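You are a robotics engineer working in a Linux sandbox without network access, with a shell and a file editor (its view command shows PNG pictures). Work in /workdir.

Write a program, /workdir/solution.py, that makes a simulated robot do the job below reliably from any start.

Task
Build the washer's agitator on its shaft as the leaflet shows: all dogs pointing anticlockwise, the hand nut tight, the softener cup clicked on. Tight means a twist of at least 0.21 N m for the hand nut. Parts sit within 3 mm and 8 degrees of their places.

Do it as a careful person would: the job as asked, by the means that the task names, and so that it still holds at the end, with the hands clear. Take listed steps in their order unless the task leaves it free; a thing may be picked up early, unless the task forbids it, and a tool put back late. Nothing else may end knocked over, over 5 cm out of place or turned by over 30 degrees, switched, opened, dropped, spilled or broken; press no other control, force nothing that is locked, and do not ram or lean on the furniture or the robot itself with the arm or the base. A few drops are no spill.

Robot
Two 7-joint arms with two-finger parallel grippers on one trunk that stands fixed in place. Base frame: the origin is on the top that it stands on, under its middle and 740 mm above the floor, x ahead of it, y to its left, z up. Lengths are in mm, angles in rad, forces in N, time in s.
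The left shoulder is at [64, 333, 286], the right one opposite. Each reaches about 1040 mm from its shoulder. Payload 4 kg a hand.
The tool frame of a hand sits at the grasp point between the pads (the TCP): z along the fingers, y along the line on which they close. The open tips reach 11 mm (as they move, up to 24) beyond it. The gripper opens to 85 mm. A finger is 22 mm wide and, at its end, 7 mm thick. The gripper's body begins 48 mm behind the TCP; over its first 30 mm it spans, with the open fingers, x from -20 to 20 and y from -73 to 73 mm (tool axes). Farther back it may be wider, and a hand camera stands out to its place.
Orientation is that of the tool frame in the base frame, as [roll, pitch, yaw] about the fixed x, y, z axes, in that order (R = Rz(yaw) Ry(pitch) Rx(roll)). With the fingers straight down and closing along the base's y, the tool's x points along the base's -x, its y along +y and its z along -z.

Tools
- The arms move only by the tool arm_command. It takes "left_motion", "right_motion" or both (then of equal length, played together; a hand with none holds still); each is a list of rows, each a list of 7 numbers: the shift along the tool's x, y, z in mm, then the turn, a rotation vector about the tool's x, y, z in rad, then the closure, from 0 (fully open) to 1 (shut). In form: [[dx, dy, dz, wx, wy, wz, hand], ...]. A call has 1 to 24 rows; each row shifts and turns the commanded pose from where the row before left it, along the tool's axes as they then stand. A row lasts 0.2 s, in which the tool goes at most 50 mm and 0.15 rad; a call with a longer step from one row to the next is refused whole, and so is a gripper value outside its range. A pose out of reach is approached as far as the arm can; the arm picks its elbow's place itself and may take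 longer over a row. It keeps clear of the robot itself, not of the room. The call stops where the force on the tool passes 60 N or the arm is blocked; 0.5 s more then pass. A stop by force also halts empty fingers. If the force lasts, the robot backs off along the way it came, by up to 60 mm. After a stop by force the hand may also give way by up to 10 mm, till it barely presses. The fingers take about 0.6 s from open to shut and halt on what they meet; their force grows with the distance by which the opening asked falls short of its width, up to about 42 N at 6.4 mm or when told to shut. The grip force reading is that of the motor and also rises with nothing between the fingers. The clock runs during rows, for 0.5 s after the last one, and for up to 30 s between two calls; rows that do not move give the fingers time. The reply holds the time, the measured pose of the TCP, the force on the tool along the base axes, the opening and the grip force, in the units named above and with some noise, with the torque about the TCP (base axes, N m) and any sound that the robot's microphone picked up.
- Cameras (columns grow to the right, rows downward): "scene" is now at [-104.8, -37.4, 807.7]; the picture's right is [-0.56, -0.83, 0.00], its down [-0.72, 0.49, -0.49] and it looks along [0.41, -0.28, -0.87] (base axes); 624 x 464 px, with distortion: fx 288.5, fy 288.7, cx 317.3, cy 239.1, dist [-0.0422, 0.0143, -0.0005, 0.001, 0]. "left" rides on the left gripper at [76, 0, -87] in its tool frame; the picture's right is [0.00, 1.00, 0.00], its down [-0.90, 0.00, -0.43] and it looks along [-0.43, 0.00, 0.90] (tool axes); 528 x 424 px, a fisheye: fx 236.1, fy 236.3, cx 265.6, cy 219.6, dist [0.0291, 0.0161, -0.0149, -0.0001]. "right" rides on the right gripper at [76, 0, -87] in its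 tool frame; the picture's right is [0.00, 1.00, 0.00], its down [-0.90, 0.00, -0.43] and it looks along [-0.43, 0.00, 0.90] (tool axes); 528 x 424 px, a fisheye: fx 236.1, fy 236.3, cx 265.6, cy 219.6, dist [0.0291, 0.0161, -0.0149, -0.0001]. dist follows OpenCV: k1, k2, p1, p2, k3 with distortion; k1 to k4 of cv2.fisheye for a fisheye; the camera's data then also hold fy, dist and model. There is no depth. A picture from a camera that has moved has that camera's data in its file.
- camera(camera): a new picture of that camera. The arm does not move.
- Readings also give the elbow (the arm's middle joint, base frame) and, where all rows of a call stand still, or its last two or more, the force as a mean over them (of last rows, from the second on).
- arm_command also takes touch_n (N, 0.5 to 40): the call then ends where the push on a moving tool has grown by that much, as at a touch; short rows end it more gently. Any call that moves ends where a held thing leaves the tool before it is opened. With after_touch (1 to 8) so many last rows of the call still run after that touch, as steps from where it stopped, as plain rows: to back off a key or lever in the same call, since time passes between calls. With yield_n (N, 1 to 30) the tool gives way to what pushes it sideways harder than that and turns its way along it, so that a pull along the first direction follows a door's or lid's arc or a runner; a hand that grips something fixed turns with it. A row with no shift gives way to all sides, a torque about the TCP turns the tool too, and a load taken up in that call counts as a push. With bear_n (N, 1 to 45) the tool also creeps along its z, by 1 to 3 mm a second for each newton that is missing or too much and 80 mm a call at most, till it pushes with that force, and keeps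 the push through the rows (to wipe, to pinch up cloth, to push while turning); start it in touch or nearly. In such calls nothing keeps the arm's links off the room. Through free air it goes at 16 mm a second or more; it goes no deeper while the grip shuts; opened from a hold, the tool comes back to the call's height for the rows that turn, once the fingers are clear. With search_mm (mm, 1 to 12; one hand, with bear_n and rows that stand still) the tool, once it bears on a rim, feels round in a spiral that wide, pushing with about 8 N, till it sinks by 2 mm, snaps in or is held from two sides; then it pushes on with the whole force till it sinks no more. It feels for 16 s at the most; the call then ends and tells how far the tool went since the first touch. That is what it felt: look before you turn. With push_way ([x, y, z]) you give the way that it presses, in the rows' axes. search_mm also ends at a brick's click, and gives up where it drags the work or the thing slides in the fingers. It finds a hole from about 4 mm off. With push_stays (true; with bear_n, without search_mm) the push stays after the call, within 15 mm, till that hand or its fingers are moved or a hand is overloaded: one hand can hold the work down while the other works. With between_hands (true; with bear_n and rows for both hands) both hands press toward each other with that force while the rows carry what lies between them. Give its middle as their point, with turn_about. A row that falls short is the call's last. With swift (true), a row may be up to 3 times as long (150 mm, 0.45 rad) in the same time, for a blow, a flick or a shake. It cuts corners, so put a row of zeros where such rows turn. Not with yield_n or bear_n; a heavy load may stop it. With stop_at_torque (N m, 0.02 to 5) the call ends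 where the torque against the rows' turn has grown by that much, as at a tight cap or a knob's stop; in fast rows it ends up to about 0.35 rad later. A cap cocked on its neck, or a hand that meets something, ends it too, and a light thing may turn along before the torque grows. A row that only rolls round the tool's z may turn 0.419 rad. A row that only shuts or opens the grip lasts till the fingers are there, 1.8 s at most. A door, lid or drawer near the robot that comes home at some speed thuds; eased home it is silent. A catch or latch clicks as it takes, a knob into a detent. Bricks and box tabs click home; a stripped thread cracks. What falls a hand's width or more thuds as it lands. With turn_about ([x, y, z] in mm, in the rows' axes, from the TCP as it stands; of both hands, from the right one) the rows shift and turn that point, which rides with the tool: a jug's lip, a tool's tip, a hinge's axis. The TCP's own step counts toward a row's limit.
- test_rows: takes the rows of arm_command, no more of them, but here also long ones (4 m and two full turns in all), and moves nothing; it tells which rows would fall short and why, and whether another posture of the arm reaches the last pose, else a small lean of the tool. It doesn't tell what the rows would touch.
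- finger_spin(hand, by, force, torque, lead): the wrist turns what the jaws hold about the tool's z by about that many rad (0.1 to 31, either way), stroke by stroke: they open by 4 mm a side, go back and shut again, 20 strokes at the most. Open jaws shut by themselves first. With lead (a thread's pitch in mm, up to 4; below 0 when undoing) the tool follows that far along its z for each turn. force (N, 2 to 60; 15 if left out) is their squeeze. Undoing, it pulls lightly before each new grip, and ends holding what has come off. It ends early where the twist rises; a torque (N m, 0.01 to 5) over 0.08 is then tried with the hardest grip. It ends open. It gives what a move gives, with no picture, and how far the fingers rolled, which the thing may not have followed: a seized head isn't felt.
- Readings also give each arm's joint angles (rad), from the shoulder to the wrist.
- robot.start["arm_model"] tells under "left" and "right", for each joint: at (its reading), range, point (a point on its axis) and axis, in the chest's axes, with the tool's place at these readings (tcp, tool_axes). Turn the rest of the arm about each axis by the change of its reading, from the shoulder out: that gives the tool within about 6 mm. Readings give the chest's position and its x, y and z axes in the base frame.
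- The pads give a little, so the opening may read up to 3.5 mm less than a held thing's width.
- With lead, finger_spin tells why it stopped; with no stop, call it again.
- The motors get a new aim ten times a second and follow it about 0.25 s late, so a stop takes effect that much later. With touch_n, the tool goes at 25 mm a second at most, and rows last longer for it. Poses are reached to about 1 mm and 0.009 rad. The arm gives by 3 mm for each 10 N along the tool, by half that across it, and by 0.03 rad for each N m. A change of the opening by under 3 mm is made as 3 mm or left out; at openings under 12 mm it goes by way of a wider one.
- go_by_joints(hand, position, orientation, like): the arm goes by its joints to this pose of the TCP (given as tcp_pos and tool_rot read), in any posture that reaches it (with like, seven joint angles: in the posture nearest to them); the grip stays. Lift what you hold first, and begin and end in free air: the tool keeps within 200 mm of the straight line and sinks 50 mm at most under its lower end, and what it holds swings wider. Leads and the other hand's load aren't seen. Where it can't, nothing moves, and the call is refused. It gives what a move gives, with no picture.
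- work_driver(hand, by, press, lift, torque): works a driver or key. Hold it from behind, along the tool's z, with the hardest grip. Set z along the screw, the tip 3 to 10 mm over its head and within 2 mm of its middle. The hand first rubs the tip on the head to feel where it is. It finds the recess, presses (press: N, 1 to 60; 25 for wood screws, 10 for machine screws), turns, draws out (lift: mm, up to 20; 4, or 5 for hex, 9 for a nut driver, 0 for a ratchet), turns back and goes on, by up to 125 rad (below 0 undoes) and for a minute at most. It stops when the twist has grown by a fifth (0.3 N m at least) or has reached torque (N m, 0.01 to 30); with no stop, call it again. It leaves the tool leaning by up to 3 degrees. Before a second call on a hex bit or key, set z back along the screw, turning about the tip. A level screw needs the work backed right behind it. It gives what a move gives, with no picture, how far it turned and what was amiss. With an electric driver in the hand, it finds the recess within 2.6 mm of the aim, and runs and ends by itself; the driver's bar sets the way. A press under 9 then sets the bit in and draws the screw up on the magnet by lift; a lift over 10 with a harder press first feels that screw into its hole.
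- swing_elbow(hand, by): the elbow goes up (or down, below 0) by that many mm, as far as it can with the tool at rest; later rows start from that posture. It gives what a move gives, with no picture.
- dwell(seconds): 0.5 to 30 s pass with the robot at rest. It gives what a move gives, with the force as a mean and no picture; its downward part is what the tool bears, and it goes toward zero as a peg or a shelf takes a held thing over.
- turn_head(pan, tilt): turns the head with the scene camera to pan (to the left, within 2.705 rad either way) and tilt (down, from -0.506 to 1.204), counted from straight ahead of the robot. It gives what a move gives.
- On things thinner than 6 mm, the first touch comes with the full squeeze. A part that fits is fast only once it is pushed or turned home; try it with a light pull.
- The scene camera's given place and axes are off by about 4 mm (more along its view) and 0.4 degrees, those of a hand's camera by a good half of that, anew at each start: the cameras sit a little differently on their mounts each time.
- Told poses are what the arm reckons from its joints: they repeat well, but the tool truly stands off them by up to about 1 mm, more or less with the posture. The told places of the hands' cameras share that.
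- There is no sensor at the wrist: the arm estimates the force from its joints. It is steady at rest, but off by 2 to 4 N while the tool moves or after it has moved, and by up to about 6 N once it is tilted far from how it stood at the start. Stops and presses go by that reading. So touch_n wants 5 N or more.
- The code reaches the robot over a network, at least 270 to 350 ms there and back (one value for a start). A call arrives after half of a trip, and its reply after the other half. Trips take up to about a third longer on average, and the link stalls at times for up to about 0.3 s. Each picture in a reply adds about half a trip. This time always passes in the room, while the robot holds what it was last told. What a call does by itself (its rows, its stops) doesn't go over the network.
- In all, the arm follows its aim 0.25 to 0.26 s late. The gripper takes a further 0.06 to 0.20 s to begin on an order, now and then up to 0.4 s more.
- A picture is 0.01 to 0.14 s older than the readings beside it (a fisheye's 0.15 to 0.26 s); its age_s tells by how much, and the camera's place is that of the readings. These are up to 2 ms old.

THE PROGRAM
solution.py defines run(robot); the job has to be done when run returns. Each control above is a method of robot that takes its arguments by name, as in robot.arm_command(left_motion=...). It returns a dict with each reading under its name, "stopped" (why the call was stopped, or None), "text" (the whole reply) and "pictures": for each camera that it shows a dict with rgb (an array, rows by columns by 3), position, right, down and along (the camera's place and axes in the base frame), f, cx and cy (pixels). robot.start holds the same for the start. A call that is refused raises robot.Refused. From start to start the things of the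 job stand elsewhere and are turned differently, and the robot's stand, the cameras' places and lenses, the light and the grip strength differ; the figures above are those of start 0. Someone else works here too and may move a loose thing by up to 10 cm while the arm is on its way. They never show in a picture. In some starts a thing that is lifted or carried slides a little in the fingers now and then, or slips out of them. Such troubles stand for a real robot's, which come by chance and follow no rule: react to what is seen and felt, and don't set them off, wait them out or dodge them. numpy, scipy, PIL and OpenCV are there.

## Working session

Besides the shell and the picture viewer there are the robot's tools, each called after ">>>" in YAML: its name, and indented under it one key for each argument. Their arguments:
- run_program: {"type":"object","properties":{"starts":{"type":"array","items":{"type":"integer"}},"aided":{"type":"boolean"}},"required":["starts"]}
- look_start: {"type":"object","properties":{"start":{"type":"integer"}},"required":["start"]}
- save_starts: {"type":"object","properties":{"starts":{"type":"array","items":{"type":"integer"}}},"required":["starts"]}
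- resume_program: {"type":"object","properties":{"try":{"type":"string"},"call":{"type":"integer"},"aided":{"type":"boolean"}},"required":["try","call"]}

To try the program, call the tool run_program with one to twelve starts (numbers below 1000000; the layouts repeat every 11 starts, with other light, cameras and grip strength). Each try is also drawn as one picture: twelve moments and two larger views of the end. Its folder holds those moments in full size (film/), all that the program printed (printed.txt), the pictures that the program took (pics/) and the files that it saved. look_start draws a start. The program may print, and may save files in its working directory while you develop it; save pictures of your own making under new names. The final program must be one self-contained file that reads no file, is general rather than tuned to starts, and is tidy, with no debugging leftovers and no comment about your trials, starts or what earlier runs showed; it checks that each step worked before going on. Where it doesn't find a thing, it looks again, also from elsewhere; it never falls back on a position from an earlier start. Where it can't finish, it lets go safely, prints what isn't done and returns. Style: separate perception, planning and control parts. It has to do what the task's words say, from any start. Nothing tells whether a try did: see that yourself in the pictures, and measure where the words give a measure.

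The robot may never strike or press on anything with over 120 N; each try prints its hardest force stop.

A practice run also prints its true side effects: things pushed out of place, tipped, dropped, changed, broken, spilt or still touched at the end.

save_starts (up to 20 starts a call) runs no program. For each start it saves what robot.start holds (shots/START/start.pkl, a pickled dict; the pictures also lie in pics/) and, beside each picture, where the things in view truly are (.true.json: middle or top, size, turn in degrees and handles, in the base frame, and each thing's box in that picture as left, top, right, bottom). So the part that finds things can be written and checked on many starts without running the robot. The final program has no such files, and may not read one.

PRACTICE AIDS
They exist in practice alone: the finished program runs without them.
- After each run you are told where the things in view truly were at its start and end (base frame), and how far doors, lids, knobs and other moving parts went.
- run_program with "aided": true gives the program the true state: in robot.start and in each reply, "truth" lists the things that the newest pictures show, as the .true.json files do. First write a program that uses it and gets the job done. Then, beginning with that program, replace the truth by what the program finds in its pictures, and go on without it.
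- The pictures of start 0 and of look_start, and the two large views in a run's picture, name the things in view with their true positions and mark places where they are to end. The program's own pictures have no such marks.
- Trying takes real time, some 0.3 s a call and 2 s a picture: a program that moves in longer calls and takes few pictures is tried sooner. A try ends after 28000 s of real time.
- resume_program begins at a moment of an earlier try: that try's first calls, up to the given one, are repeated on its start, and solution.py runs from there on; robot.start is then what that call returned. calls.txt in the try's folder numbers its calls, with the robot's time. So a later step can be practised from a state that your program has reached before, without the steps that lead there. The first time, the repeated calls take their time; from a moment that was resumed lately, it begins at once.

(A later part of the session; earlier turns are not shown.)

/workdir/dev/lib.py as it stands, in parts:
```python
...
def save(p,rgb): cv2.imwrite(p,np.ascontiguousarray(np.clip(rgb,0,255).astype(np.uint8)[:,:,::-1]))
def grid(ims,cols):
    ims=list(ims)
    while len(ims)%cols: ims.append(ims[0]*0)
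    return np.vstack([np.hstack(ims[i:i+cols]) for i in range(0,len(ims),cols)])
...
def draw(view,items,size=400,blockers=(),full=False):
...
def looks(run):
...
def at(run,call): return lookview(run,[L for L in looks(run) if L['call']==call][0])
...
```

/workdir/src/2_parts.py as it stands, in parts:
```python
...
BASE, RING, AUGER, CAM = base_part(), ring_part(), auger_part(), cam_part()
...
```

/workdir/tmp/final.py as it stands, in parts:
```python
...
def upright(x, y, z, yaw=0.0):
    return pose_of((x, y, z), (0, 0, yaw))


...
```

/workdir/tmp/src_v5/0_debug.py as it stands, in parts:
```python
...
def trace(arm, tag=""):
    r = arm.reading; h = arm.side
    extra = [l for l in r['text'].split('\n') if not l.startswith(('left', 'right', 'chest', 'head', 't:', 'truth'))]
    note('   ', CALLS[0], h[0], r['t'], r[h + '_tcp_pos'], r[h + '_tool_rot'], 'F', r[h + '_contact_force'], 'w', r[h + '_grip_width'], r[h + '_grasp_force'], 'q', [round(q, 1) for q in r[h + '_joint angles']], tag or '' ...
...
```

```bash
cd /workdir; cat src/2_parts.py; cat dev/lib.py
```

```text
# ======================================================================================================
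# The parts' shapes. Each has its origin under the middle of its bore.
# ======================================================================================================

# How the colour changes from outside an edge to inside it, as weights on red, green and blue.
LIGHT = np.array([0.58, 0.58, 0.58])
DARK = -LIGHT
BLUE = np.array([-0.7, 0.0, 0.7])
GREEN = np.array([-0.41, 0.82, -0.41])
ORANGE = np.array([0.8, -0.1, -0.6])
TAN = np.array([0.7, 0.1, -0.7])

# An OUTLINE shows against the background only, a LIP wherever it is a skyline, a MARK on its face.
OUTLINE, LIP, MARK = range(3)


def edge_rows(outline, z, cap, contrast, rule, count=56, wall=1):
    """Samples along an outline at height z: point, tangent, the two faces' normals, contrast, rule."""
    sides = np.roll(outline, -1, axis=0) - outline
    lengths = np.linalg.norm(sides, axis=1)
    rows = []
    for corner, side, length, normal in zip(outline, sides, lengths, side_normals(outline)):
        samples = max(1, round(count * length / lengths.sum()))
        margin = 0.08 if samples > 2 else 0.0
        for share in margin + (1 - 2 * margin) * (np.arange(samples) + 0.5) / samples:
            rows.append([*(corner + share * side), z, *side / length, 0, *UP * cap, *normal * wall,
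                         *contrast, rule])
    return rows


def outline_edges(prism, contrast, count=56):
    rows = edge_rows(prism.outline, prism.high, 1, contrast, OUTLINE, count)
    rows += edge_rows(prism.outline, prism.low, -1, contrast, OUTLINE, count)
    walls = side_normals(prism.outline)
    height = prism.high - prism.low
    samples = int(np.clip(height / np.ptp(prism.outline) * 12, 0, 8))
    for corner, before, after in zip(prism.outline, np.roll(walls, 1, axis=0), walls):
        for share in (np.arange(samples) + 0.5) / max(samples, 1):
            rows.append([*corner, prism.low + share * height, *UP, *before, *after, *contrast, OUTLINE])
    return rows


def mark_edges(outline, z, contrast, cap=1, count=24):
    return edge_rows(outline, z, cap, contrast, MARK, count)


def bore_edges(radius, low, high, contrast):
    return (edge_rows(circle(radius), high, 1, contrast, LIP, wall=-1)
            + edge_rows(circle(radius), low, -1, contrast, LIP, wall=-1))


class Shape:
    """The edges by which a thing is known in a picture, and the solids that hide some of them."""

    def __init__(self, rows, solids=()):
        table = np.array(rows, float)
        self.points, self.tangents, self.face_a, self.face_b, self.contrast = (
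            table[:, i:i + 3] for i in range(0, 15, 3))
        self.rule = table[:, 15]
        self.outward = self.face_b + self.face_a * (self.rule != MARK)[:, None]
        self.solids = solids

    def seen_from(self, eye):
        sight = eye - self.points
        front_a, front_b = (sight * self.face_a).sum(1), (sight * self.face_b).sum(1)
        facing = front_a > 0.2 * np.linalg.norm(sight, axis=1)
        seen = np.flatnonzero(np.where(self.rule == MARK, facing, front_a * front_b < 0))
        for solid in self.solids:
            backed, hidden = solid.crossed(eye, self.points[seen])
            seen = seen[~np.where(self.rule[seen] == OUTLINE, backed, hidden)]
        return seen


@dataclass(frozen=True)
class Pinch:
    """A way to hold a part so as to move it or to turn it over."""
    point: tuple                    # between the pads
    width: float
    line: tuple = None              # on which the pads close; with none, any that is square to the part's axis
    slant: float = 35 * DEG         # how far from level that line may be
    underside: tuple = (0, 0, -1)   # the side that the part is to be set down on; with none, the one it lay on
    cost: float = 0.0
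    give: float = 4.0               # by how much the pads may end up closer than the width


@dataclass(frozen=True, eq=False)
class Part:
    name: str
    shape: Shape
    bulk: tuple         # prisms that enclose it
    colour: str
    spot: tuple         # as a spot in a picture: inner radius, outer radius, height
    symmetry: int       # like positions in a full turn; 0 for a round part
    width: float        # between the pads
    opening: float      # of the fingers on the way to it
    tips: tuple         # heights of the finger tips on it, the best first
    entry: float        # its height where it meets its guide
    guided: float       # the height under which its guide holds it
    seat: float         # its height in the finished agitator
    pinches: tuple      # for moving it about or standing it up
    rim: float = 0.0    # distance of the grip from its axis
    face: Shape = None  # what shows best on the shaft, if not its whole shape

    @property
    def least_merit(self):
        """Shadows and print can look like a dark part, so it has to fit better."""
        return 0.75 if self.colour == "dark" else 0.55

    @property
    def corners(self):
        return np.vstack([prism.corners for prism in self.bulk])

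    @property
    def height(self):
        return max(prism.high for prism in self.bulk)

    @property
    def radius(self):
        return float(np.hypot(*self.corners[:, :2].T).max())

    @property
    def filling(self):
        """Points throughout its bulk."""
        return np.vstack([self.corners * (share, share, 1) for share in (0, 0.35, 0.7, 1)])

    @property
    def middle(self):
        return (self.corners.min(0) + self.corners.max(0)) / 2

    def resting_faces(self):
        """Outward normals of the faces on which it can lie."""
        planes = ConvexHull(self.corners - self.middle).equations
        normals, offsets = planes[:, :3], planes[:, 3]
        feet = -normals * offsets[:, None]
        return normals[(feet @ normals.T + offsets).max(1) < 1e-6]


PLATE_HALF, PLATE_TOP = 125.0, 12.0
SHOULDER, SHAFT_TOP = 193.5, 231.0
PIN_CIRCLE, PIN_TOP = 31.2, 199.0
THREAD_PITCH, THREAD_START = 1.25, 225.4


def plate_shape():
    slab = Prism(square(PLATE_HALF - 0.3), 0, PLATE_TOP - 0.3)
    rows = outline_edges(slab, BLUE, 100)
    for corner in square(110):
        rows += mark_edges(circle(4.3, 10, corner), PLATE_TOP + 0.5, -BLUE, count=10)
    return Shape(rows, [slab])


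def base_part():
    skirt, column = cylinder(105.2, 0, 4, 72), cylinder(21.5, 4, 165)
    rows = outline_edges(skirt, LIGHT) + outline_edges(column, LIGHT)
    rows += mark_edges(square(6.3), 165, DARK, count=32) + mark_edges(square(6.3), 0, DARK, -1)
    bulk = tuple(cylinder(radius, 0, top, 16) for radius, top in ((105, 6), (76, 12), (52, 25), (35, 80), (22, 165)))
    diagonals = np.array([[[1, 1], [-1, 1]], [[1, -1], [1, 1]]]) / math.sqrt(2)
    bulk += tuple(Prism(rectangle(-reach, reach, -4, 4) @ turn, 0, top)
                  for reach, top in ((101, 45), (78, 60), (55, 72)) for turn in diagonals)
    return Part("vaned base", Shape(rows, [skirt, column, cylinder(70, 4, 45, 16)]), bulk, "white", (0, 100, 8), 4,
                width=43, opening=66, tips=(152,), entry=SHAFT_TOP, guided=25, seat=PLATE_TOP,
                pinches=(Pinch((0, 0, 150), 43),))


def ring_part():
    rows = outline_edges(cylinder(29, 0, 8), DARK) + bore_edges(22.7, 0, 8, DARK)
    return Part("thrust ring", Shape(rows), (cylinder(29, 0, 8, 16),), "dark", (22, 30, 4), 0,
                width=57, opening=72, tips=(2,), entry=177, guided=173, seat=89, pinches=(Pinch((0, 0, 4), 57),))


def auger_part():
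    drum, flight = cylinder(46.8, 0, 94), cylinder(63, 8, 68, 24)
    rows = outline_edges(drum, LIGHT) + mark_edges(circle(46.7), 94, LIGHT) + mark_edges(circle(42.8), 94, DARK)
    return Part("auger", Shape(rows, [drum, flight]), (cylinder(64, 0, 70, 16), cylinder(47, 0, 94, 16)),
                "white", (36, 58, 70), 0, width=4.5, opening=20, tips=(76,), entry=177, guided=106, seat=97,
                pinches=(Pinch((0, 0, 84), 4.5),), rim=44.7)


def cam_part():
    disc, hub = cylinder(41.3, 0, 5.8), cylinder(12, 5.8, 24.5)
    rows = outline_edges(disc, TAN) + outline_edges(hub, TAN)
    rows += mark_edges(square(6.3), 24.5, DARK, count=32) + mark_edges(square(6.3), 0, DARK, -1)
    rib = rectangle(20.8, 24, -4, 19.6)
    for _ in range(4):
        rib = rib[:, ::-1] * (-1, 1)
        rows += mark_edges(rib, 10.8, LIGHT, count=14)
    return Part("drive cam", Shape(rows, [disc, hub]), (cylinder(41.3, 0, 6, 16), cylinder(34, 0, 24.5, 16)),
                "tan", (0, 40, 6), 4, width=24, opening=35, tips=(13.5,), entry=SHAFT_TOP, guided=189, seat=177,
                pinches=(Pinch((0, 0, 20), 24),))


def dog_part():
    head = [6.55 * direction(angle)[:2] for angle in np.linspace(166 * DEG, 369 * DEG, 15)]
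    body = Prism(np.array(head + [(3.0, 21.1), (-2.1, 18.0)]), 0, 18)
    rows = outline_edges(body, ORANGE)
    rows += mark_edges(circle(2.8, 16), 18, DARK, count=16) + mark_edges(circle(3.8, 16), 0, DARK, -1, 16)
    face = Shape(mark_edges(body.outline, 18, ORANGE, count=56) + mark_edges(circle(2.8, 16), 18, DARK, count=16))
    # Lying on its front, a dog has its tip on the table, out of the pads' reach: it goes on its back first.
    lengthwise, back = ((1, 7.3, 9), 27.5, (0.14, 0.99, 0), 12 * DEG), (-0.97, 0.25, 0)
    pinches = (Pinch((0, 0, 9), 13, (1, 0, 0)), Pinch(*lengthwise), Pinch(*lengthwise, back, 25),
               Pinch((0, 3, 9), 18, (0, 0, 1), underside=back, cost=25))
    return Part("dog", Shape(rows, [body]), (body,), "orange", (0, 9, 10), 1,
                width=13, opening=25, tips=(10, 13.5), entry=PIN_TOP, guided=191, seat=183, face=face,
                pinches=pinches)


def retainer_part():
    disc, hub = cylinder(37.9, 0, 3.5), cylinder(12, 3.5, 16)
    rows = outline_edges(disc, GREEN) + outline_edges(hub, GREEN)
    rows += mark_edges(circle(4.4, 20), 16, DARK, count=20) + mark_edges(circle(4.4, 20), 0, DARK, -1, 20)
    return Part("retainer", Shape(rows, [disc, hub]), (cylinder(38, 0, 4, 16), cylinder(12, 0, 16, 16)),
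                "green", (0, 36, 4), 0, width=24, opening=38, tips=(5.5,), entry=SHAFT_TOP, guided=211, seat=201.5,
                pinches=(Pinch((0, 0, 11), 24), Pinch((0, 0, 1.8), 75.5)))


def nut_part():
    body = cylinder(16, 4, 17)
    rows = outline_edges(body, DARK) + mark_edges(circle(4.4, 20), 17, DARK, count=20)
    rows += mark_edges(circle(9), 4, TAN, -1)
    return Part("hand nut", Shape(rows, [body]), (cylinder(16, 4, 17, 16), cylinder(9, 0, 4, 16)),
                "dark", (0, 15, 10), 0, width=31, opening=46, tips=(4, 8), entry=SHAFT_TOP, guided=227.5, seat=217.5,
                pinches=(Pinch((0, 0, 10.5), 31), Pinch((0, 0, 8.5), 17, (0, 0, 1), underside=None, cost=25)))


def cup_part():
    wall, knob = cylinder(51, 0, 77.5), cylinder(18, 77.5, 97)
    rows = outline_edges(wall, BLUE) + outline_edges(knob, BLUE)
    rows += mark_edges(circle(47.8), 77.5, DARK) + mark_edges(circle(16.3), 97, LIGHT)
    return Part("softener cup", Shape(rows, [wall, knob]), (cylinder(51, 0, 78, 16), cylinder(18, 0, 97, 16)),
                "blue", (0, 48, 45), 0, width=36, opening=52, tips=(76,), entry=191, guided=188, seat=184,
                pinches=(Pinch((0, 0, 88), 36),))


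PLATE = plate_shape()
SHAFT = Shape(mark_edges(square(6), SHOULDER, -BLUE, count=32))
BASE, RING, AUGER, CAM = base_part(), ring_part(), auger_part(), cam_part()
DOG, RETAINER, NUT, CUP = dog_part(), retainer_part(), nut_part(), cup_part()
LEAFLET_ORDER = (BASE, RING, AUGER, CAM, DOG, DOG, DOG, DOG, RETAINER, NUT, CUP)


@dataclass(eq=False)
class Thing:
    """A part at a pose; merit tells how well a picture bore it out."""
    part: Part
    pose: np.ndarray
    merit: float = 1.0
    seen_from: float = 0.0      # the camera's distance

    @property
    def credit(self):
        return self.merit - self.seen_from / 1000

    @property
    def middle(self):
        return apply(self.pose, self.part.middle)

    @property
    def bottom(self):
        return float(apply(self.pose, self.part.corners)[:, 2].min())

    @property
    def standing(self):
        """Whether it is the right way up on the bare table."""
        return bool(tilt_of(self.pose) < DEG and abs(self.pose[2, 3]) < 0.5)

    def blocks(self):
        return [apply(self.pose, prism.corners) for prism in self.part.bulk]

    def overlaps(self, other):
        """Whether the two would take up the same piece of the table."""
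        outlines = [cv2.convexHull(np.vstack(thing.blocks())[:, :2].astype(np.float32)) for thing in (self, other)]
        return cv2.intersectConvexConvex(*outlines)[0] > 0.2 * min(map(cv2.contourArea, outlines))


def finger_reach(width):
    """How far the finger tips stand beyond the TCP at an opening."""
    return math.sqrt(57.5 ** 2 - (width / 2 - 5.7) ** 2) - 33.0


def hand_blocks(width):
    """The fingers, their links and the palm as convex blocks of corners in the tool frame."""
    pad, tip = width / 2, finger_reach(width)
    finger = (11, [(pad, tip), (pad + 7, tip), (pad + 14, tip - 38), (pad, tip - 38)])
    links = (19, [(pad - 1, tip - 38), (pad + 24, tip - 32), (pad + 36, -50), (45, -80), (4, -56)])
    blocks = [np.array([(x, side * y, z) for x in (-half, half) for y, z in profile])
              for half, profile in (finger, links) for side in (-1, 1)]
    return blocks + [Prism(rectangle(-20, 20, -40, 40), -80, -48).corners]


CAMERA_PLACE = 76, 0, -87
WRIST = 310.0       # from the TCP back to the joint where the hand bends
ARM_FOOT = {"left": (60.0, 330.0), "right": (60.0, -330.0)}
ROBOT_BLOCKS = [prism.corners for prism in (
    cylinder(52, 0, 70, 16), Prism(rectangle(-125, 73, -29, 29), 0, 116), Prism(rectangle(-125, 22, -28, 28), 0, 700),
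    *(Prism(circle(50, 16, foot), 0, 240) for foot in ARM_FOOT.values()),
    *(Prism(circle(70, 16, foot), 235, 335) for foot in ARM_FOOT.values()))]

import glob, json, pickle, sys, time
for _f in sorted(glob.glob('/workdir/src/[0-9]*.py')): exec(compile(open(_f).read(),_f,'exec'))
def save(p,rgb): cv2.imwrite(p,np.ascontiguousarray(np.clip(rgb,0,255).astype(np.uint8)[:,:,::-1]))
def grid(ims,cols):
    ims=list(ims)
    while len(ims)%cols: ims.append(ims[0]*0)
    return np.vstack([np.hstack(ims[i:i+cols]) for i in range(0,len(ims),cols)])
def loadpic(png):
    p=json.load(open(png[:-4]+'.json')); p['rgb']=cv2.imread(png)[:,:,::-1].copy(); return p
MOUNT=pose_from_axes((76,0,-87),[(0,1,0),(-.9026,0,-.4305),(-.4305,0,.9026)])
def loadview(png,width=85,mount=np.zeros(6),gains=None):
    p=loadpic(png); tool=None
    if p['model']=='fisheye': tool=pose_from_axes(p['position'],[p[a] for a in ('right','down','along')])@inverse(MOUNT)
    return View(p,mount,gains,tool,width)
ER=np.array([.99,.14,.9,.0034,.002,.004])
NAMES={'vaned base':BASE,'thrust ring':RING,'spiral auger':AUGER,'drive cam':CAM,'agitator dog':DOG,'dog retainer':RETAINER,'hand nut':NUT,'softener cup':CUP}
def truth(s):
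    T={}
    for c in ('scene','left','right'):
        for t in json.load(open(f'/workdir/shots/{s%11}/pics/000_{c}.true.json'))['things']:
            if t['name'] in NAMES: T[(t['name'],tuple(t['centre']))]=t
    return list(T.values())
def draw(view,items,size=400,blockers=(),full=False):
    trs=[Trace(view,sh,p,blockers=blockers) for sh,p in items]
    allp=np.vstack([t.pixels for t in trs]+[np.zeros((0,2))])
    if full or not len(allp): c0=np.array(view.free.shape[::-1])/2; half=c0[0]
    else: c0=(allp.min(0)+allp.max(0))/2; half=max(15,np.abs(allp-c0).max()*1.25)
    k=size/2/half; M=np.array([[k,0,size/2-k*c0[0]],[0,k,size/2-k*c0[1]]])
    src=np.clip(view.rgb,0,255).astype(np.uint8); src[view.free==0]=(src[view.free==0]*.7+[30,0,30]).astype(np.uint8)
    im=cv2.warpAffine(src,M,(size,size),flags=cv2.INTER_CUBIC)
    for t in trs:
        o=t.match(2.)
        for p,d in zip(t.pixels,o): cv2.circle(im,tuple((((p-c0)*k+size/2)*16).astype(int)),18,(0,255,0) if abs(d)<.9 else (255,0,0),-1,16,4)
    return im
def runviews(run,mount=np.zeros(6)):
    fs=[f for f in sorted(glob.glob(f'/workdir/runs/{run}/pics/*_right.png'),key=lambda f:int(f.split('/')[-1].split('_')[0])) if '/000_' not in f]
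    return fs,loadview(fs[0]).gains
def looks(run):
    out=[]
    with open(f'/workdir/runs/{run}/looks.pkl','rb') as f:
        while True:
            try: out.append(pickle.load(f))
            except EOFError: break
    fs=[f for f in sorted(glob.glob(f'/workdir/runs/{run}/pics/*.png'),key=lambda f:int(f.split('/')[-1].split('_')[0])) if '/000_' not in f]
    for L,f in zip(out,fs[len(fs)-len(out):]): L['file']=f
    return out
def lookview(run,L,mount=None):
    p=loadpic(L['file'])
    return View(p,L['tool'],L['mount'] if mount is None else mount,L['width'],L['gains'])
def at(run,call): return lookview(run,[L for L in looks(run) if L['call']==call][0])
def startview(s,side):
    st=pickle.load(open(f'/workdir/shots/{s}/start.pkl','rb')); p=st['pictures'][side]
    told=pose_from_axes(p['position'],[p[a] for a in ('right','down','along')])
    return View(p,told@inverse(MOUNT),MOUNT,85)
def truepose(q):
    part=NAMES[q['name']]; return upright(*q['centre'][:2],q['foot_top_z'][0],q['yaw']*DEG)@pose_of(-part.middle*(1,1,0))
def events(run,kinds):
    LL={L['call']:L for L in looks(run)}; last=None
    for l in open(f'/workdir/runs/{run}/trace.txt').read().split('\n'):
        if l.startswith('    look'): last=LL[int(l.split()[1])]
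        if l.startswith(kinds): yield l,last
def shaft_of(run):
    import re
    l=[l for l in open(f'/workdir/runs/{run}/trace.txt') if l.startswith('calib')][0]; n=[float(x) for x in re.findall(r'-?\d+\.?\d*',l)]
    return upright(n[3],n[4],0,n[5]*DEG)
RUNS=lambda pat:[d.split('/')[-1] for d in sorted(glob.glob('/workdir/runs/'+pat))]
```

```bash
cd /workdir; cat src/4_planning.py; cat src/5_control.py
```

```text
# ======================================================================================================
# Planning
# ======================================================================================================

BUILDER, HELPER = "right", "left"       # the one arm mounts every part; the other fetches what it can't reach
TRAVEL_HEIGHTS = (320.0, 260.0, 200.0)  # of an empty hand on its way; the highest that is in reach
CARRY_HEIGHT, CARRY_MARGIN = 35.0, 15.0  # a load's least distance from the table and from things on it
SWING_RADIUS = 245.0                    # the least distance from the arm's foot at which the hand swings round it
LOOK_HEIGHT = 100.0                     # of the hand over its grasp when it takes the last look
STEEPEST_LEANS = -67 * DEG, 30 * DEG    # beyond them the hand's collar or its camera meets the table
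SLIGHT_LEAN = 36 * DEG                  # beyond it the hand leans sideways only, and gets there by the joints
LOWEST_UPPER_ARM = 1.27                 # from upright; any lower, it would meet the agitator
LEAST_CLEARANCE, GOOD_CLEARANCE = 1.2, 8.0
HEIGHT_TOLERANCE, DOG_TOLERANCE = 3.5, 6 * DEG


class Linkage:
    """An arm's joints. Its plain posture has the elbow up, in the upright plane through shoulder and wrist."""

    def __init__(self, start, side):
        model = start["arm_model"][side]
        chest = pose_from_axes(start["chest position"], start["chest axes"])
        self.zero, self.limits = np.array(model["at"]), np.array(model["range"])
        self.points, self.axes = apply(chest, model["point"]), np.array(model["axis"]) @ chest[:3, :3].T
        self.tool = chest @ pose_from_axes(model["tcp"], model["tool_axes"])
        self.foot = self.points[0] * (1, 1, 0)

    def bearing(self, position):
        return math.atan2(position[1] - self.foot[1], position[0] - self.foot[0])

    def forward(self, angles):
        """The tool's pose and how it changes with each joint."""
        chain, points, axes = np.eye(4), [], []
        for point, axis, turn in zip(self.points, self.axes, angles - self.zero):
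            points.append(apply(chain, point))
            axes.append(chain[:3, :3] @ axis)
            chain = chain @ pose_of(point, axis * turn) @ pose_of(-point)
        tool = chain @ self.tool
        return tool, np.hstack([np.cross(axes, tool[:3, 3] - points) / 300, axes]).T

    def posture(self, pose):
        """The joint angles of the plain posture for a tool pose, or None if it is out of reach."""
        sense, bearing = np.sign(self.axes[0, 2]), self.bearing(apply(pose, (0, 0, -WRIST)))
        angles = np.array([sense * bearing, 0.3, 0, 1.6, 0, 1.25, sense * wrap(yaw_of(pose) - bearing)])
        for _ in range(25):
            tool, slopes = self.forward(angles)
            miss = np.r_[(pose[:3, 3] - tool[:3, 3]) / 300, tool[:3, :3] @ turn_between(tool, pose)]
            if np.linalg.norm(miss) < 1e-3:
                inside = (angles > self.limits[:, 0] + 0.06) & (angles < self.limits[:, 1] - 0.06)
                return angles if inside.all() and angles[1] < LOWEST_UPPER_ARM and angles[3] > 0.3 else None
            slopes[:, 2] = 0
            step = slopes.T @ np.linalg.solve(slopes @ slopes.T + 1e-4 * np.eye(6), miss)
            angles = angles + step * min(1.0, 0.4 / np.abs(step).max())
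        return None

    def sweep(self, start, goal):
        """The tool's poses while the joints go evenly from one pose's posture to another's; None if there is none."""
        ends = [self.posture(pose) for pose in (start, goal)]
        if any(end is None for end in ends):
            return None
        return [self.forward(angles)[0] for angles in np.linspace(*ends, 12)]

    def overhead(self, pose):
        """The pose over the given one to which an empty hand travels, or None."""
        poses = (raised(pose, height - pose[2, 3]) for height in TRAVEL_HEIGHTS)
        return next((pose for pose in poses if self.posture(pose) is not None), None)


@functools.lru_cache(maxsize=None)
def hand_points(width):
    """Points on the outside of the fingers, the palm, the camera and the wrist, in the tool frame."""
    blocks = hand_blocks(width) + [Prism(rectangle(40, 100, -24, 24), -125, -68).corners,
                                   cylinder(52, -130, -80, 12).corners, cylinder(50, -WRIST - 50, -130, 8).corners]
    points = [corners[:, None] + share * (corners - corners[:, None]) for corners in blocks for share in (0.25, 0.5)]
    return np.unique(np.vstack([each.reshape(-1, 3) for each in points]).round(1), axis=0)


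class Obstacle:
    """The upright convex column in which a block stands."""

    def __init__(self, corners):
        self.outline = cv2.convexHull(corners[:, :2].astype(np.float32))[:, 0].astype(float)
        self.walls = side_normals(self.outline)[:, :2]
        self.offsets = (self.walls * self.outline).sum(1)
        self.top = corners[:, 2].max()

    def level_gaps(self, points):
        return (points[:, :2] @ self.walls.T - self.offsets).max(1)

    def gaps(self, points):
        return np.maximum(self.level_gaps(points), points[:, 2] - self.top)


def clearance(points, obstacles):
    return min((float(obstacle.gaps(points).min()) for obstacle in obstacles), default=math.inf)


@dataclass(eq=False)
class Grasp:
    thing: Thing
    side: str
    tool: np.ndarray
    pinch: Pinch
    opening: float
    cost: float
    for_mounting: bool      # or else only to set the part down in a better place

    def like(self, other):
        return (self.side == other.side and np.linalg.norm(self.tool[:3, 3] - other.tool[:3, 3]) < 5
                and np.linalg.norm(turn_between(self.tool, other.tool)) < 0.3)


def mounting_holds(thing):
    """(tool pose, pinch, cost) for the ways to hold an upright part so that it can go on the shaft."""
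    part = thing.part
    headings = yaw_of(thing.pose) + np.array([90, 270]) * DEG if part is DOG else np.arange(0, 360, 15) * DEG
    for heading, (rank, tips), across in itertools.product(headings, enumerate(part.tips), {part.rim, -part.rim}):
        tool = tool_down(thing.pose[:3, 3] + UP * tips, heading) @ pose_of((0, across, -finger_reach(part.width)))
        yield tool, part.pinches[0], 4 * rank


def righting_lean(grip, pinch, lean):
    """From a lean, the one that brings a held part nearest to its new underside, and the tilt that is then left."""
    if pinch.underside is None:
        return lean, 0.0
    under = grip[:3, :3] @ pinch.underside
    lean = wrap(math.atan2(under[0], under[2]) + 110 * DEG) - 110 * DEG
    limited = float(np.clip(lean, *STEEPEST_LEANS))
    return limited, abs(lean - limited)


def pinch_headings(thing, pinch):
    """The headings in which the pads close level on a pinch."""
    if pinch.line is None and abs(thing.pose[2, 2]) > math.cos(12 * DEG):
        return np.arange(0, 360, 30) * DEG
    line = np.cross(thing.pose[:3, 2], UP) if pinch.line is None else thing.pose[:3, :3] @ pinch.line
    return math.atan2(line[1], line[0]) + np.array([90, 270] if abs(line[2]) < math.sin(pinch.slant) else []) * DEG


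def rough_pinches(thing):
    """Pinches across a small part in any level direction; it may swivel as the pads close."""
    to_part = inverse(thing.pose)
    for line in map(direction, np.arange(0, 180, 15) * DEG):
        extent = (np.vstack(thing.blocks()) - thing.middle) @ line
        point, width = thing.middle + line * (extent.min() + extent.max()) / 2, round(np.ptp(extent))
        if width < 70:
            yield Pinch(apply(to_part, point), width, to_part[:3, :3] @ line, underside=None, cost=60, give=0.6 * width)


def moving_holds(thing, pinches):
    """(tool pose, pinch, cost) for the ways to hold a part, however it lies, so as to set it down upright.

    On a low part the finger tips brush the table.
    """
    part, floor = thing.part, thing.bottom - 1.5
    for pinch in pinches:
        point, reach = apply(thing.pose, pinch.point), finger_reach(pinch.width)
        hand = hand_points(pinch.width + 4)
        fingers = hand[hand[:, 2] > -20]
        for heading, lean, slide, across, deepest in itertools.product(
                pinch_headings(thing, pinch), np.array([0, 10, 20, 30, -20, -35]) * DEG, (0, 4, 8, -4, -8),
                {part.rim, -part.rim}, (9, 5)):
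            tool = tool_down(point, heading, lean) @ pose_of((slide, across, deepest - reach))
            depth = deepest - max(floor - apply(tool, fingers)[:, 2].min(), 0) / math.cos(lean)
            tool = tool @ pose_of((0, 0, depth - deepest))
            grip = inverse(tool) @ thing.pose
            behind, inner = apply(inverse(grip), (0, 0, -3000)), apply(inverse(grip), fingers)
            in_the_way = not part.rim and any(solid.crossed(behind, inner)[1].any() for solid in part.shape.solids)
            if depth < 3.5 or in_the_way:
                continue
            last_lean, tilt = righting_lean(grip, pinch, lean)
            last = tool_down((0, 0, 0), 0, last_lean)
            put = Thing(part, last @ grip)
            fall = put.bottom - min(put.bottom, apply(last, hand)[:, 2].min())
            awkwardness = 30 * max(tilt - 0.25, 0) + 10 * abs(lean) + 0.3 * abs(slide) + 1.5 * fall
            yield tool, pinch, pinch.cost + awkwardness - depth


def plan_grasps(thing, obstacles, linkages, mountable):
    """The grasps of a part that are clear and in reach, the best first."""
    obstacles = [obstacle for obstacle in obstacles
                 if obstacle.level_gaps(thing.middle[None])[0] < 300 and obstacle.top > thing.bottom + 1]
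    kinds = [(False, moving_holds(thing, pinches)) for pinches in (thing.part.pinches, rough_pinches(thing))]
    for for_mounting, holds in [(True, mounting_holds(thing))] * thing.standing + kinds:
        grasps, sides = [], (BUILDER,) if for_mounting else (BUILDER, HELPER)
        for tool, pinch, cost in holds:
            direct = for_mounting and mountable(inverse(tool) @ thing.pose)
            openings = min(pinch.width + thing.part.opening - thing.part.width, 85), pinch.width + 7
            for slack, opening in enumerate(openings):
                gap = clearance(apply(tool, hand_points(opening)), obstacles)
                for side in sides if gap > LEAST_CLEARANCE else ():
                    twist = abs(wrap(yaw_of(tool) - linkages[side].bearing(tool[:3, 3])))
                    extra = 2 * slack + twist + 1.5 * max(GOOD_CLEARANCE - gap, 0) + 8 * (side == HELPER)
                    grasps.append(Grasp(thing, side, tool, pinch, opening, cost + extra + 50 * (not direct), direct))
        for grasp in sorted(grasps, key=lambda grasp: grasp.cost):
            linkage = linkages[grasp.side]
            if linkage.posture(grasp.tool) is not None and linkage.overhead(grasp.tool) is not None:
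                yield grasp


def plan_stands(place, obstacles, linkage):
    """Three poses of the open hand from which the camera sees a place closely and from different sides."""
    stands = []
    for height, back in ((120, -30), (120, 70), (120, -80), (200, -30), (200, 100), (280, 0), (280, 150)):
        for twist in np.array([0, 70, -70, 35, -35, 105, -105, 140, -140]) * DEG:
            heading = linkage.bearing(place) + twist
            tool = tool_down((*place[:2], height) - back * direction(heading), heading)
            eye = apply(tool, CAMERA_PLACE)
            sight = eye + np.linspace(0, 0.8, 9)[:, None] * (place - eye)
            if (all(np.hypot(*(eye - apply(other, CAMERA_PLACE))[:2]) > 80 for other in stands) and len(stands) < 3
                    and clearance(apply(tool, hand_points(85)), obstacles) > 20 and clearance(sight, obstacles) > 0
                    and linkage.posture(tool) is not None and linkage.overhead(tool) is not None):
                stands.append(tool)
    return stands


def seat_choices(part, shaft, pins):
    """The poses that the part may have in the agitator, about the shaft's or a free pin's pose."""
    if part is DOG:
        return [raised(pin, part.seat) for pin in pins]
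    count = part.symmetry or 72
    return [shaft @ upright(0, 0, part.seat, k * TURN / count) for k in range(count)]


def plan_seat(grip, seats, linkage):
    """The seat that a part held with the grip reaches with the wrist least twisted, or None."""
    def twist(seat):
        return abs(wrap(yaw_of(seat @ inverse(grip)) - linkage.bearing(seat[:3, 3])))

    seat = min(seats, key=twist)
    return seat if twist(seat) < 135 * DEG else None


def nearest_seat(thing, seats):
    """The seat that a part on the shaft is to go to, turned like the part as far as its symmetry allows."""
    seat = min(seats, key=lambda seat: apart(seat, thing.pose))
    turn = wrap(yaw_of(thing.pose) - yaw_of(seat))
    return seat @ upright(0, 0, 0, turn - (wrap(turn, TURN / thing.part.symmetry) if thing.part.symmetry else 0))


def is_seated(thing, seat):
    swung = thing.part is DOG and abs(wrap(yaw_of(thing.pose) - yaw_of(seat))) > DOG_TOLERANCE
    return not swung and thing.pose[2, 3] - seat[2, 3] < HEIGHT_TOLERANCE


def plan_regrasp(thing, linkage):
    """The grasp in which to take hold of a part on the shaft."""
    bearing = linkage.bearing(thing.pose[:3, 3])
    tool, pinch, _ = min(mounting_holds(thing), key=lambda hold: hold[2] + abs(wrap(yaw_of(hold[0]) - bearing)))
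    return Grasp(thing, BUILDER, tool, pinch, pinch.width + (5 if thing.part is DOG else 10), 0, False)


def staging_pose(tool, linkage):
    """Where to begin the way in to a pose over the shaft: straight out from the shoulder."""
    offset = (tool[:3, 3] - linkage.foot) * (1, 1, 0)
    return shifted(tool, offset * max(SWING_RADIUS / np.linalg.norm(offset) - 1, 0))


def swing(start, goal, linkage, bulge):
    """Tool poses on an arc round the arm's foot; the way to a goal near the foot ends straight inward."""
    end = staging_pose(goal, linkage)
    bearings = [linkage.bearing(pose[:3, 3]) for pose in (start, end)]
    radii = [apart(pose, pose_of(linkage.foot)) for pose in (start, end)]
    twists = [wrap(yaw_of(pose) - bearing) for pose, bearing in zip((start, end), bearings)]
    sweep = bearings[1] - bearings[0]
    turn = sweep + twists[1] - twists[0]
    tipping = turn_between(upright(0, 0, 0, turn) @ start, end)
    length = math.hypot(sweep * max(radii), radii[1] - radii[0]) + abs(bulge)
    count = math.ceil(max(length / 20, abs(turn) / 0.13, np.linalg.norm(tipping) / 0.1, 1))
    poses = []
    for share in np.linspace(0, 1, count + 1):
        radius = np.interp(share, (0, 1), radii) + bulge * math.sin(math.pi * share)
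        pose = upright(0, 0, 0, share * turn) @ start @ pose_of(rotvec=share * tipping)
        pose[:3, 3] = linkage.foot + max(radius, min(*radii, SWING_RADIUS)) * direction(bearings[0] + share * sweep)
        poses.append(pose)
    return poses + steps_between(raised(end, -end[2, 3]), raised(goal, -goal[2, 3]), 20)


def plan_carry(start, goal, points, obstacles, proven_table, linkage):
    """A way from over start to over goal for the points of hand and load: low, and over the table.

    What is too tall to pass over can only be avoided.
    """
    low = [obstacle for obstacle in obstacles if obstacle.top < TRAVEL_HEIGHTS[0]]
    tall = [obstacle for obstacle in obstacles if obstacle not in low]
    ways = []
    for bulge in (0, -120, -60, 60, 120):
        poses, heights = swing(start, goal, linkage, bulge), []
        for pose in poses:
            placed = apply(pose, points)
            floors = [(obstacle.level_gaps(placed) < CARRY_MARGIN) * (obstacle.top + CARRY_MARGIN) for obstacle in low]
            heights.append((np.maximum(np.max(floors, 0), CARRY_HEIGHT) - placed[:, 2]).max())
        heights = [max(heights[max(i - 1, 0):i + 2]) for i in range(len(poses))]
        poses = [raised(pose, height) for pose, height in zip(poses, heights)]
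        places = np.array([pose[:3, 3] for pose in poses])
        hazard = places[:, 2] + 3 * np.maximum(proven_table.level_gaps(places) + 30, 0)
        hazard += [200 * max(10 - clearance(apply(pose, points), tall), 0) for pose in poses]
        ways.append((hazard[1:] @ np.linalg.norm(np.diff(places, axis=0), axis=1), poses))
    ways = [poses for _, poses in sorted(ways, key=lambda way: way[0])]
    return next((poses for poses in ways if all(linkage.posture(pose) is not None for pose in poses[::4])), ways[0])


def free_places(load, obstacles, proven_table, linkage, used):
    """Places to set a load down at, clear of everything and in the arm's reach; the best and unused first."""
    places, radius = table_grid(0, 20.0).reshape(-1, 3).astype(float), load.part.radius
    gaps = np.min([obstacle.gaps(places) for obstacle in obstacles], 0) - radius
    inside = -proven_table.level_gaps(places) - 0.5 * radius
    reach = np.linalg.norm(places - linkage.foot, axis=1)
    good = (inside > 0) & (gaps > 12) & (reach > 280) & (reach < 640) & (places[:, 0] > 150)
    worth = np.minimum(gaps, 60) + np.minimum(inside, 120) - 0.08 * np.hypot(*(places - load.middle).T[:2])
    worth -= sum(60 * (np.hypot(*(places - place).T[:2]) < 40) for place in used)
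    return places[good][np.argsort(-worth[good])]


def plan_set_down(part, grip, lean, places, obstacles, linkage):
    """The tool pose in which a hand that leans so puts a held part on one of the places, or None."""
    level = tool_down((0, 0, 0), 0, lean)
    put = Thing(part, level @ grip)
    level = shifted(level, (*-put.middle[:2], -put.bottom))
    twists = (1.3, -1.3, 1.7, -1.7, 0.9, -0.9, 2, -2) if abs(lean) > SLIGHT_LEAN else (1, 0)
    for place, twist in itertools.product(places, twists):
        tool = upright(*place, linkage.bearing(place) + twist) @ level
        wrist = tool @ pose_of((0, 0, -WRIST))
        if (wrist[0, 3] > 130 and apart(wrist, pose_of(linkage.foot)) > 270
                and clearance(apply(tool, hand_points(51)), obstacles) > 12
                and all(linkage.posture(raised(tool, height)) is not None for height in (0, TRAVEL_HEIGHTS[1]))):
            return tool
    return None


def leaning_height(tool, points, obstacles, linkage):
    """The least height at which the points of hand and load are clear while the hand leans over as in tool."""
    for height in np.arange(100, TRAVEL_HEIGHTS[1], 40):
        poses = linkage.sweep(tool_down((*tool[:2, 3], height), yaw_of(tool)), raised(tool, height - tool[2, 3]))
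        swept = poses and np.vstack([apply(pose, points) for pose in poses])
        if poses and min(swept[:, 2].min(), clearance(swept, obstacles)) > CARRY_HEIGHT:
            return height
    return TRAVEL_HEIGHTS[1]


# ======================================================================================================
# Control
# ======================================================================================================

TOUCH = 8.0
OPENINGS = (0, 8.9, 12.9, 17, 34.4, 51.1, 68.5, 85), (1, 0.9, 0.85, 0.8, 0.6, 0.4, 0.2, 0)


class Setback(Exception):
    """A step did not work; it may be tried again."""


class Arm:
    """One arm with its gripper and camera."""

    def __init__(self, robot, side):
        self.robot, self.side, self.reading = robot, side, robot.start
        self.linkage = Linkage(robot.start, side)
        self.aim = self.pose
        self.closure = float(np.interp(self.width, *OPENINGS))
        picture = robot.start["pictures"][side]
        camera = pose_from_axes(picture["position"], [picture[axis] for axis in ("right", "down", "along")])
        self.mount, self.gains = inverse(self.pose) @ camera, None

    @property
    def pose(self):
        return pose_of(self.reading[f"{self.side}_tcp_pos"],
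                       Rotation.from_euler("xyz", self.reading[f"{self.side}_tool_rot"]).as_rotvec())

    @property
    def width(self):
        return self.reading[f"{self.side}_grip_width"]

    @property
    def force(self):
        return np.array(self.reading[f"{self.side}_contact_force"])

    def call(self, control, **arguments):
        """Uses one of the robot's controls; tells whether it ran to its end."""
        try:
            self.reading = getattr(self.robot, control)(**arguments)
        except self.robot.Refused as refusal:
            raise Setback(f"{control} was refused: {refusal}") from refusal
        trace(self, {k: v for k, v in arguments.items() if k in ("touch_n", "bear_n")} if control == "arm_command" else control)
        return not self.reading["stopped"]

    def send(self, rows, **options):
        rows = [[*map(float, row), self.closure] for row in rows]
        return self.call("arm_command", **{f"{self.side}_motion": rows}, **options)

    def follow(self, path, step, **options):
        """Goes through the poses in straight lines; tells whether it got to the last without a stop."""
        poses = [self.aim]
        for target in path:
            poses += steps_between(poses[-1], target, step)
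        rows = [[*(inverse(a) @ b)[:3, 3], *turn_between(a, b)] for a, b in zip(poses, poses[1:])]
        if all(self.send(rows[i:i + 24], **options) for i in range(0, len(rows), 24)):
            self.aim = path[-1]
            return np.linalg.norm(self.pose[:3, 3] - self.aim[:3, 3]) < 8
        self.aim = self.pose
        if "left the tool" in self.reading["stopped"]:
            raise Setback("the part slipped out of the fingers")
        if "row's line" in self.reading["text"]:
            line = [pose for a, b in zip(poses, poses[1:]) for pose in steps_between(a, b, 0.2)]
            self.aim = min(line, key=lambda pose: np.linalg.norm(pose[:3, 3] - self.pose[:3, 3]))
        return False

    def move(self, target, step=45.0, **options):
        return self.follow([target], step, **options)

    def go(self, target, step=45.0):
        if not self.move(target, step):
            raise Setback("the arm did not get where it was sent")

    def lower(self, depth, step=4.0, touch=TOUCH):
        """Goes straight down till it touches; tells whether the way was free."""
        return self.move(raised(self.aim, -depth), step, touch_n=touch)

    def rise_to(self, height, step=45.0):
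        return self.move(raised(self.aim, max(height - self.aim[2, 3], 0)), step)

    def settle(self, target, point=(0, 0, 0), within=0.35):
        """In free air: brings a point that rides with the tool to where the target pose would have it."""
        for _ in range(6):
            miss = apply(target, point) - apply(self.pose, point)
            if np.hypot(*miss[:2]) < within and abs(miss[2]) < 2 * within:
                return
            if np.linalg.norm(miss) > 6 or np.linalg.norm(self.force) > 14:
                raise Setback("something is in the hand's way")
            self.go(shifted(self.aim, 0.8 * miss))

    def travel(self, target):
        """Goes by the joints to the target, in the plain posture."""
        posture = self.linkage.posture(target)
        if posture is None:
            raise Setback("a pose is out of reach")
        if not self.call("go_by_joints", hand=self.side, position=target[:3, 3].tolist(), like=posture.tolist(),
                         orientation=Rotation.from_matrix(target[:3, :3]).as_euler("xyz").tolist()):
            self.aim = self.pose
            raise Setback("the arm was stopped on its way")
        self.aim = target

    def set_opening(self, width):
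        self.closure = float(np.interp(width, *OPENINGS))
        self.send([np.zeros(6)] * 2)

    def press(self, force, seconds):
        """Pushes along the fingers with a steady force."""
        self.send([np.zeros(6)] * round(seconds / 0.2), bear_n=force)
        self.aim = shifted(self.aim, self.pose[:3, 3] - self.aim[:3, 3])

    def spin(self, angle, torque):
        """Screws down what is between the fingers; gives how far they rolled and whether the torque was reached."""
        self.call("finger_spin", hand=self.side, by=angle, force=20, torque=torque, lead=THREAD_PITCH)
        self.aim, self.closure = self.pose, float(np.interp(self.width, *OPENINGS))
        return self.reading.get("fingers rolled", 0.0), "torque" in (self.reading["stopped"] or "")

    def look(self):
        self.reading = self.robot.dwell(seconds=0.5)
        picture = self.robot.camera(camera=self.side)["pictures"][self.side]
        view = View(picture, self.pose, self.mount, self.width, self.gains)
        trace_look(self, view)
        self.gains = view.gains
        return view
```

```bash
cd /workdir; grep -n 'examined vaned base \[104' -B22 runs/041_start67/trace.txt | head -40; cat > tmp/t67.py <<'E'
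exec(open('/workdir/dev/lib.py').read())
run='041_start67'
LL=looks(run)
lines=open(f'/workdir/runs/{run}/trace.txt').read().split('\n')
i=[k for k,l in enumerate(lines) if l.startswith('examined vaned base [104')][0]
calls=[int(l.split()[1]) for l in lines[:i] if l.startswith('    look')][-4:]
vs=[at(run,c) for c in calls]
pose=upright(104,-522,0,0)
save('/workdir/tmp/a.png',grid([draw(v,[(BASE.shape,pose)],500,full=True) for v in vs],2))
E
python3 tmp/t67.py; tail -30 runs/041_start67/printed.txt | cut -c1-300
```

```text
46-    51 r 98.5 [186.8, -559.7, 173.8] [3.14, 0.002, -1.047] F [0.4, -0.7, 1.0] w 66.0 0.1 q [-1.0, 0.1, 0.1, 2.3, -0.0, 0.8, 0.0] {'touch_n': 8.0}
47-    52 r 100.3 [186.8, -559.6, 173.8] [3.14, 0.0, -1.047] F [0.3, -0.8, 0.9] w 0.0 19.5 q [-1.0, 0.1, 0.1, 2.3, -0.0, 0.8, 0.0] 
48-SETBACK the fingers did not close on the vaned base
49-    53 r 101.8 [186.8, -559.6, 173.8] [3.14, 0.0, -1.047] F [0.2, -0.8, 0.8] w 10.0 0.0 q [-1.0, 0.1, 0.1, 2.3, -0.0, 0.8, 0.0] 
50-    54 r 103.8 [186.9, -559.2, 280.1] [3.14, -0.002, -1.047] F [1.0, -1.1, -0.7] w 10.0 0.2 q [-1.0, -0.1, 0.1, 2.0, 0.0, 1.2, 0.0] 
51-    55 r 105.6 [186.6, -559.3, 279.4] [3.14, 0.0, -1.047] F [1.0, -0.9, -0.5] w 85.2 0.0 q [-1.0, -0.1, 0.1, 2.0, 0.0, 1.2, 0.0] 
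52-    look 57
53-    58 r 109.8 [121.5, -600.7, 320.1] [3.14, 0.0, -1.349] F [0.9, -0.7, 0.4] w 85.2 0.1 q [-1.2, -0.1, 0.1, 1.9, 0.0, 1.3, -0.0] go_by_joints
54-    59 r 111.0 [122.0, -600.6, 320.1] [3.138, 0.0, -1.346] F [0.9, -0.5, 0.4] w 85.2 0.1 q [-1.2, -0.1, 0.1, 1.9, 0.0, 1.3, -0.0] 
55-    60 r 112.9 [121.9, -599.7, 119.5] [3.138, 0.004, -1.345] F [1.1, -1.5, -0.6] w 85.2 0.0 q [-1.3, 0.3, 0.0, 2.3, -0.0, 0.6, 0.0] 
56-    look 62
57-    63 r 116.5 [122.1, -600.0, 320.6] [3.14, -0.003, -1.346] F [-0.5, -1.0, -0.4] w 85.2 0.0 q [-1.3, -0.1, 0.1, 1.9, 0.0, 1.3, -0.0] 
58-    64 r 120.1 [183.6, -531.7, 320.4] [3.14, 0.002, -0.122] F [-0.5, -2.4, -0.4] w 85.2 0.2 q [-1.0, -0.2, 0.0, 2.0, 0.0, 1.3, 0.9] go_by_joints
59-    65 r 121.3 [183.5, -531.9, 320.3] [3.14, 0.002, -0.122] F [-0.4, -2.2, -0.4] w 85.2 0.0 q [-1.0, -0.2, 0.0, 2.0, 0.0, 1.3, 0.9] 
60-    66 r 123.1 [183.2, -532.0, 120.4] [-3.141, 0.004, -0.122] F [0.5, -1.1, -1.2] w 85.2 0.0 q [-1.0, 0.2, 0.0, 2.4, -0.0, 0.5, 0.9] 
61-    look 68
62-    69 r 126.8 [183.4, -531.4, 319.7] [3.138, -0.002, -0.124] F [0.4, -0.9, 1.4] w 85.2 0.1 q [-1.0, -0.2, 0.0, 2.0, 0.0, 1.3, 0.9] 
63-    70 r 133.0 [36.8, -565.4, 320.6] [3.14, 0.002, -2.571] F [0.8, -1.6, -0.7] w 85.2 0.0 q [-1.6, -0.2, 0.1, 2.0, 0.0, 1.3, -0.9] go_by_joints
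64-    71 r 134.2 [36.9, -565.4, 320.5] [3.14, 0.002, -2.571] F [0.9, -1.7, -0.9] w 85.2 0.1 q [-1.6, -0.2, 0.1, 2.0, 0.0, 1.3, -0.9] 
65-    72 r 136.0 [36.8, -565.2, 119.8] [3.137, 0.003, -2.569] F [-0.6, -0.3, -0.7] w 85.2 0.1 q [-1.6, 0.2, 0.1, 2.4, -0.0, 0.5, -0.9] 
66-    look 74
67-    75 r 139.6 [36.7, -565.3, 319.3] [3.142, -0.002, -2.569] F [0.0, -1.6, -1.1] w 85.2 0.0 q [-1.6, -0.2, 0.0, 2.0, 0.0, 1.3, -0.9] 
68:examined vaned base [104.0, -522.0, 82.0] 3 None
--
233-    258 r 544.1 [391.1, -206.7, 319.6] [3.141, -0.001, -0.786] F [1.4, -0.9, -0.3] w 85.2 0.1 q [0.4, 0.1, 0.1, 1.7, -0.0, 1.3, -1.1] go_by_joints
234-    259 r 545.3 [391.1, -206.6, 319.5] [3.141, -0.001, -0.786] F [1.3, -0.5, -0.2] w 85.2 0.0 q [0.4, 0.1, 0.1, 1.7, -0.0, 1.3, -1.1] 
235-    260 r 547.1 [391.2, -205.9, 119.7] [3.138, 0.0, -0.785] F [0.8, -2.2, 1.0] w 85.2 0.0 q [0.4, 0.4, -0.0, 2.1, 0.0, 0.7, -1.1] 
236-    look 262
237-    263 r 550.7 [390.4, -206.0, 320.9] [-3.14, -0.003, -0.785] F [1.6, -1.7, -1.3] w 85.2 0.0 q [0.4, 0.1, -0.0, 1.7, 0.0, 1.3, -1.1] 
238-examined vaned base [370.0, -185.0, 8.0] 3 None
239-SETBACK the vaned base was not found where it can be taken
240-    264 r 556.2 [121.8, -599.9, 320.3] [3.138, 0.002, -1.343] F [1.8, -1.0, -1.6] w 85.2 0.0 q [-1.2, -0.1, 0.1, 1.9, 0.0, 1.3, -0.0] go_by_joints
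241-    265 r 557.4 [122.1, -599.9, 320.2] [3.138, 0.002, -1.343] F [1.6, -0.8, -1.6] w 85.2 0.0 q [-1.2, -0.1, 0.1, 1.9, 0.0, 1.3, -0.0] 
242-    266 r 559.2 [121.3, -599.3, 119.9] [3.138, 0.005, -1.344] F [-0.2, -2.3, -1.2] w 85.2 0.0 q [-1.3, 0.3, 0.0, 2.3, -0.0, 0.6, 0.0] 
243-    look 268
244-    269 r 562.9 [122.0, -599.7, 320.9] [3.14, -0.004, -1.344] F [-0.1, -2.0, -0.5] w 85.2 0.1 q [-1.3, -0.1, 0.1, 1.9, 0.0, 1.3, -0.0] 
245-    270 r 566.5 [183.6, -531.9, 320.1] [-3.142, 0.002, -0.122] F [1.9, -2.0, 0.0] w 85.2 0.1 q [-1.0, -0.2, 0.0, 2.0, 0.0, 1.3, 0.9] go_by_joints
246-    271 r 567.7 [183.5, -531.9, 320.0] [-3.142, 0.002, -0.124] F [1.9, -1.9, -0.1] w 85.2 0.0 q [-1.0, -0.2, 0.0, 2.0, 0.0, 1.3, 0.9] 
247-    272 r 569.5 [183.0, -531.5, 120.3] [-3.14, 0.004, -0.124] F [0.5, -1.3, 0.1] w 85.2 0.0 q [-1.0, 0.2, 0.0, 2.4, -0.0, 0.5, 0.9] 
248-    look 274
Trying again: the fingers did not close on the vaned base.
Trying again: the vaned base was not found where it can be taken.
Stopped: the vaned base was not found where it can be taken. Not mounted: vaned base, thrust ring, auger, drive cam, dog, dog, dog, dog, retainer, hand nut, softener cup.
calls 452
```

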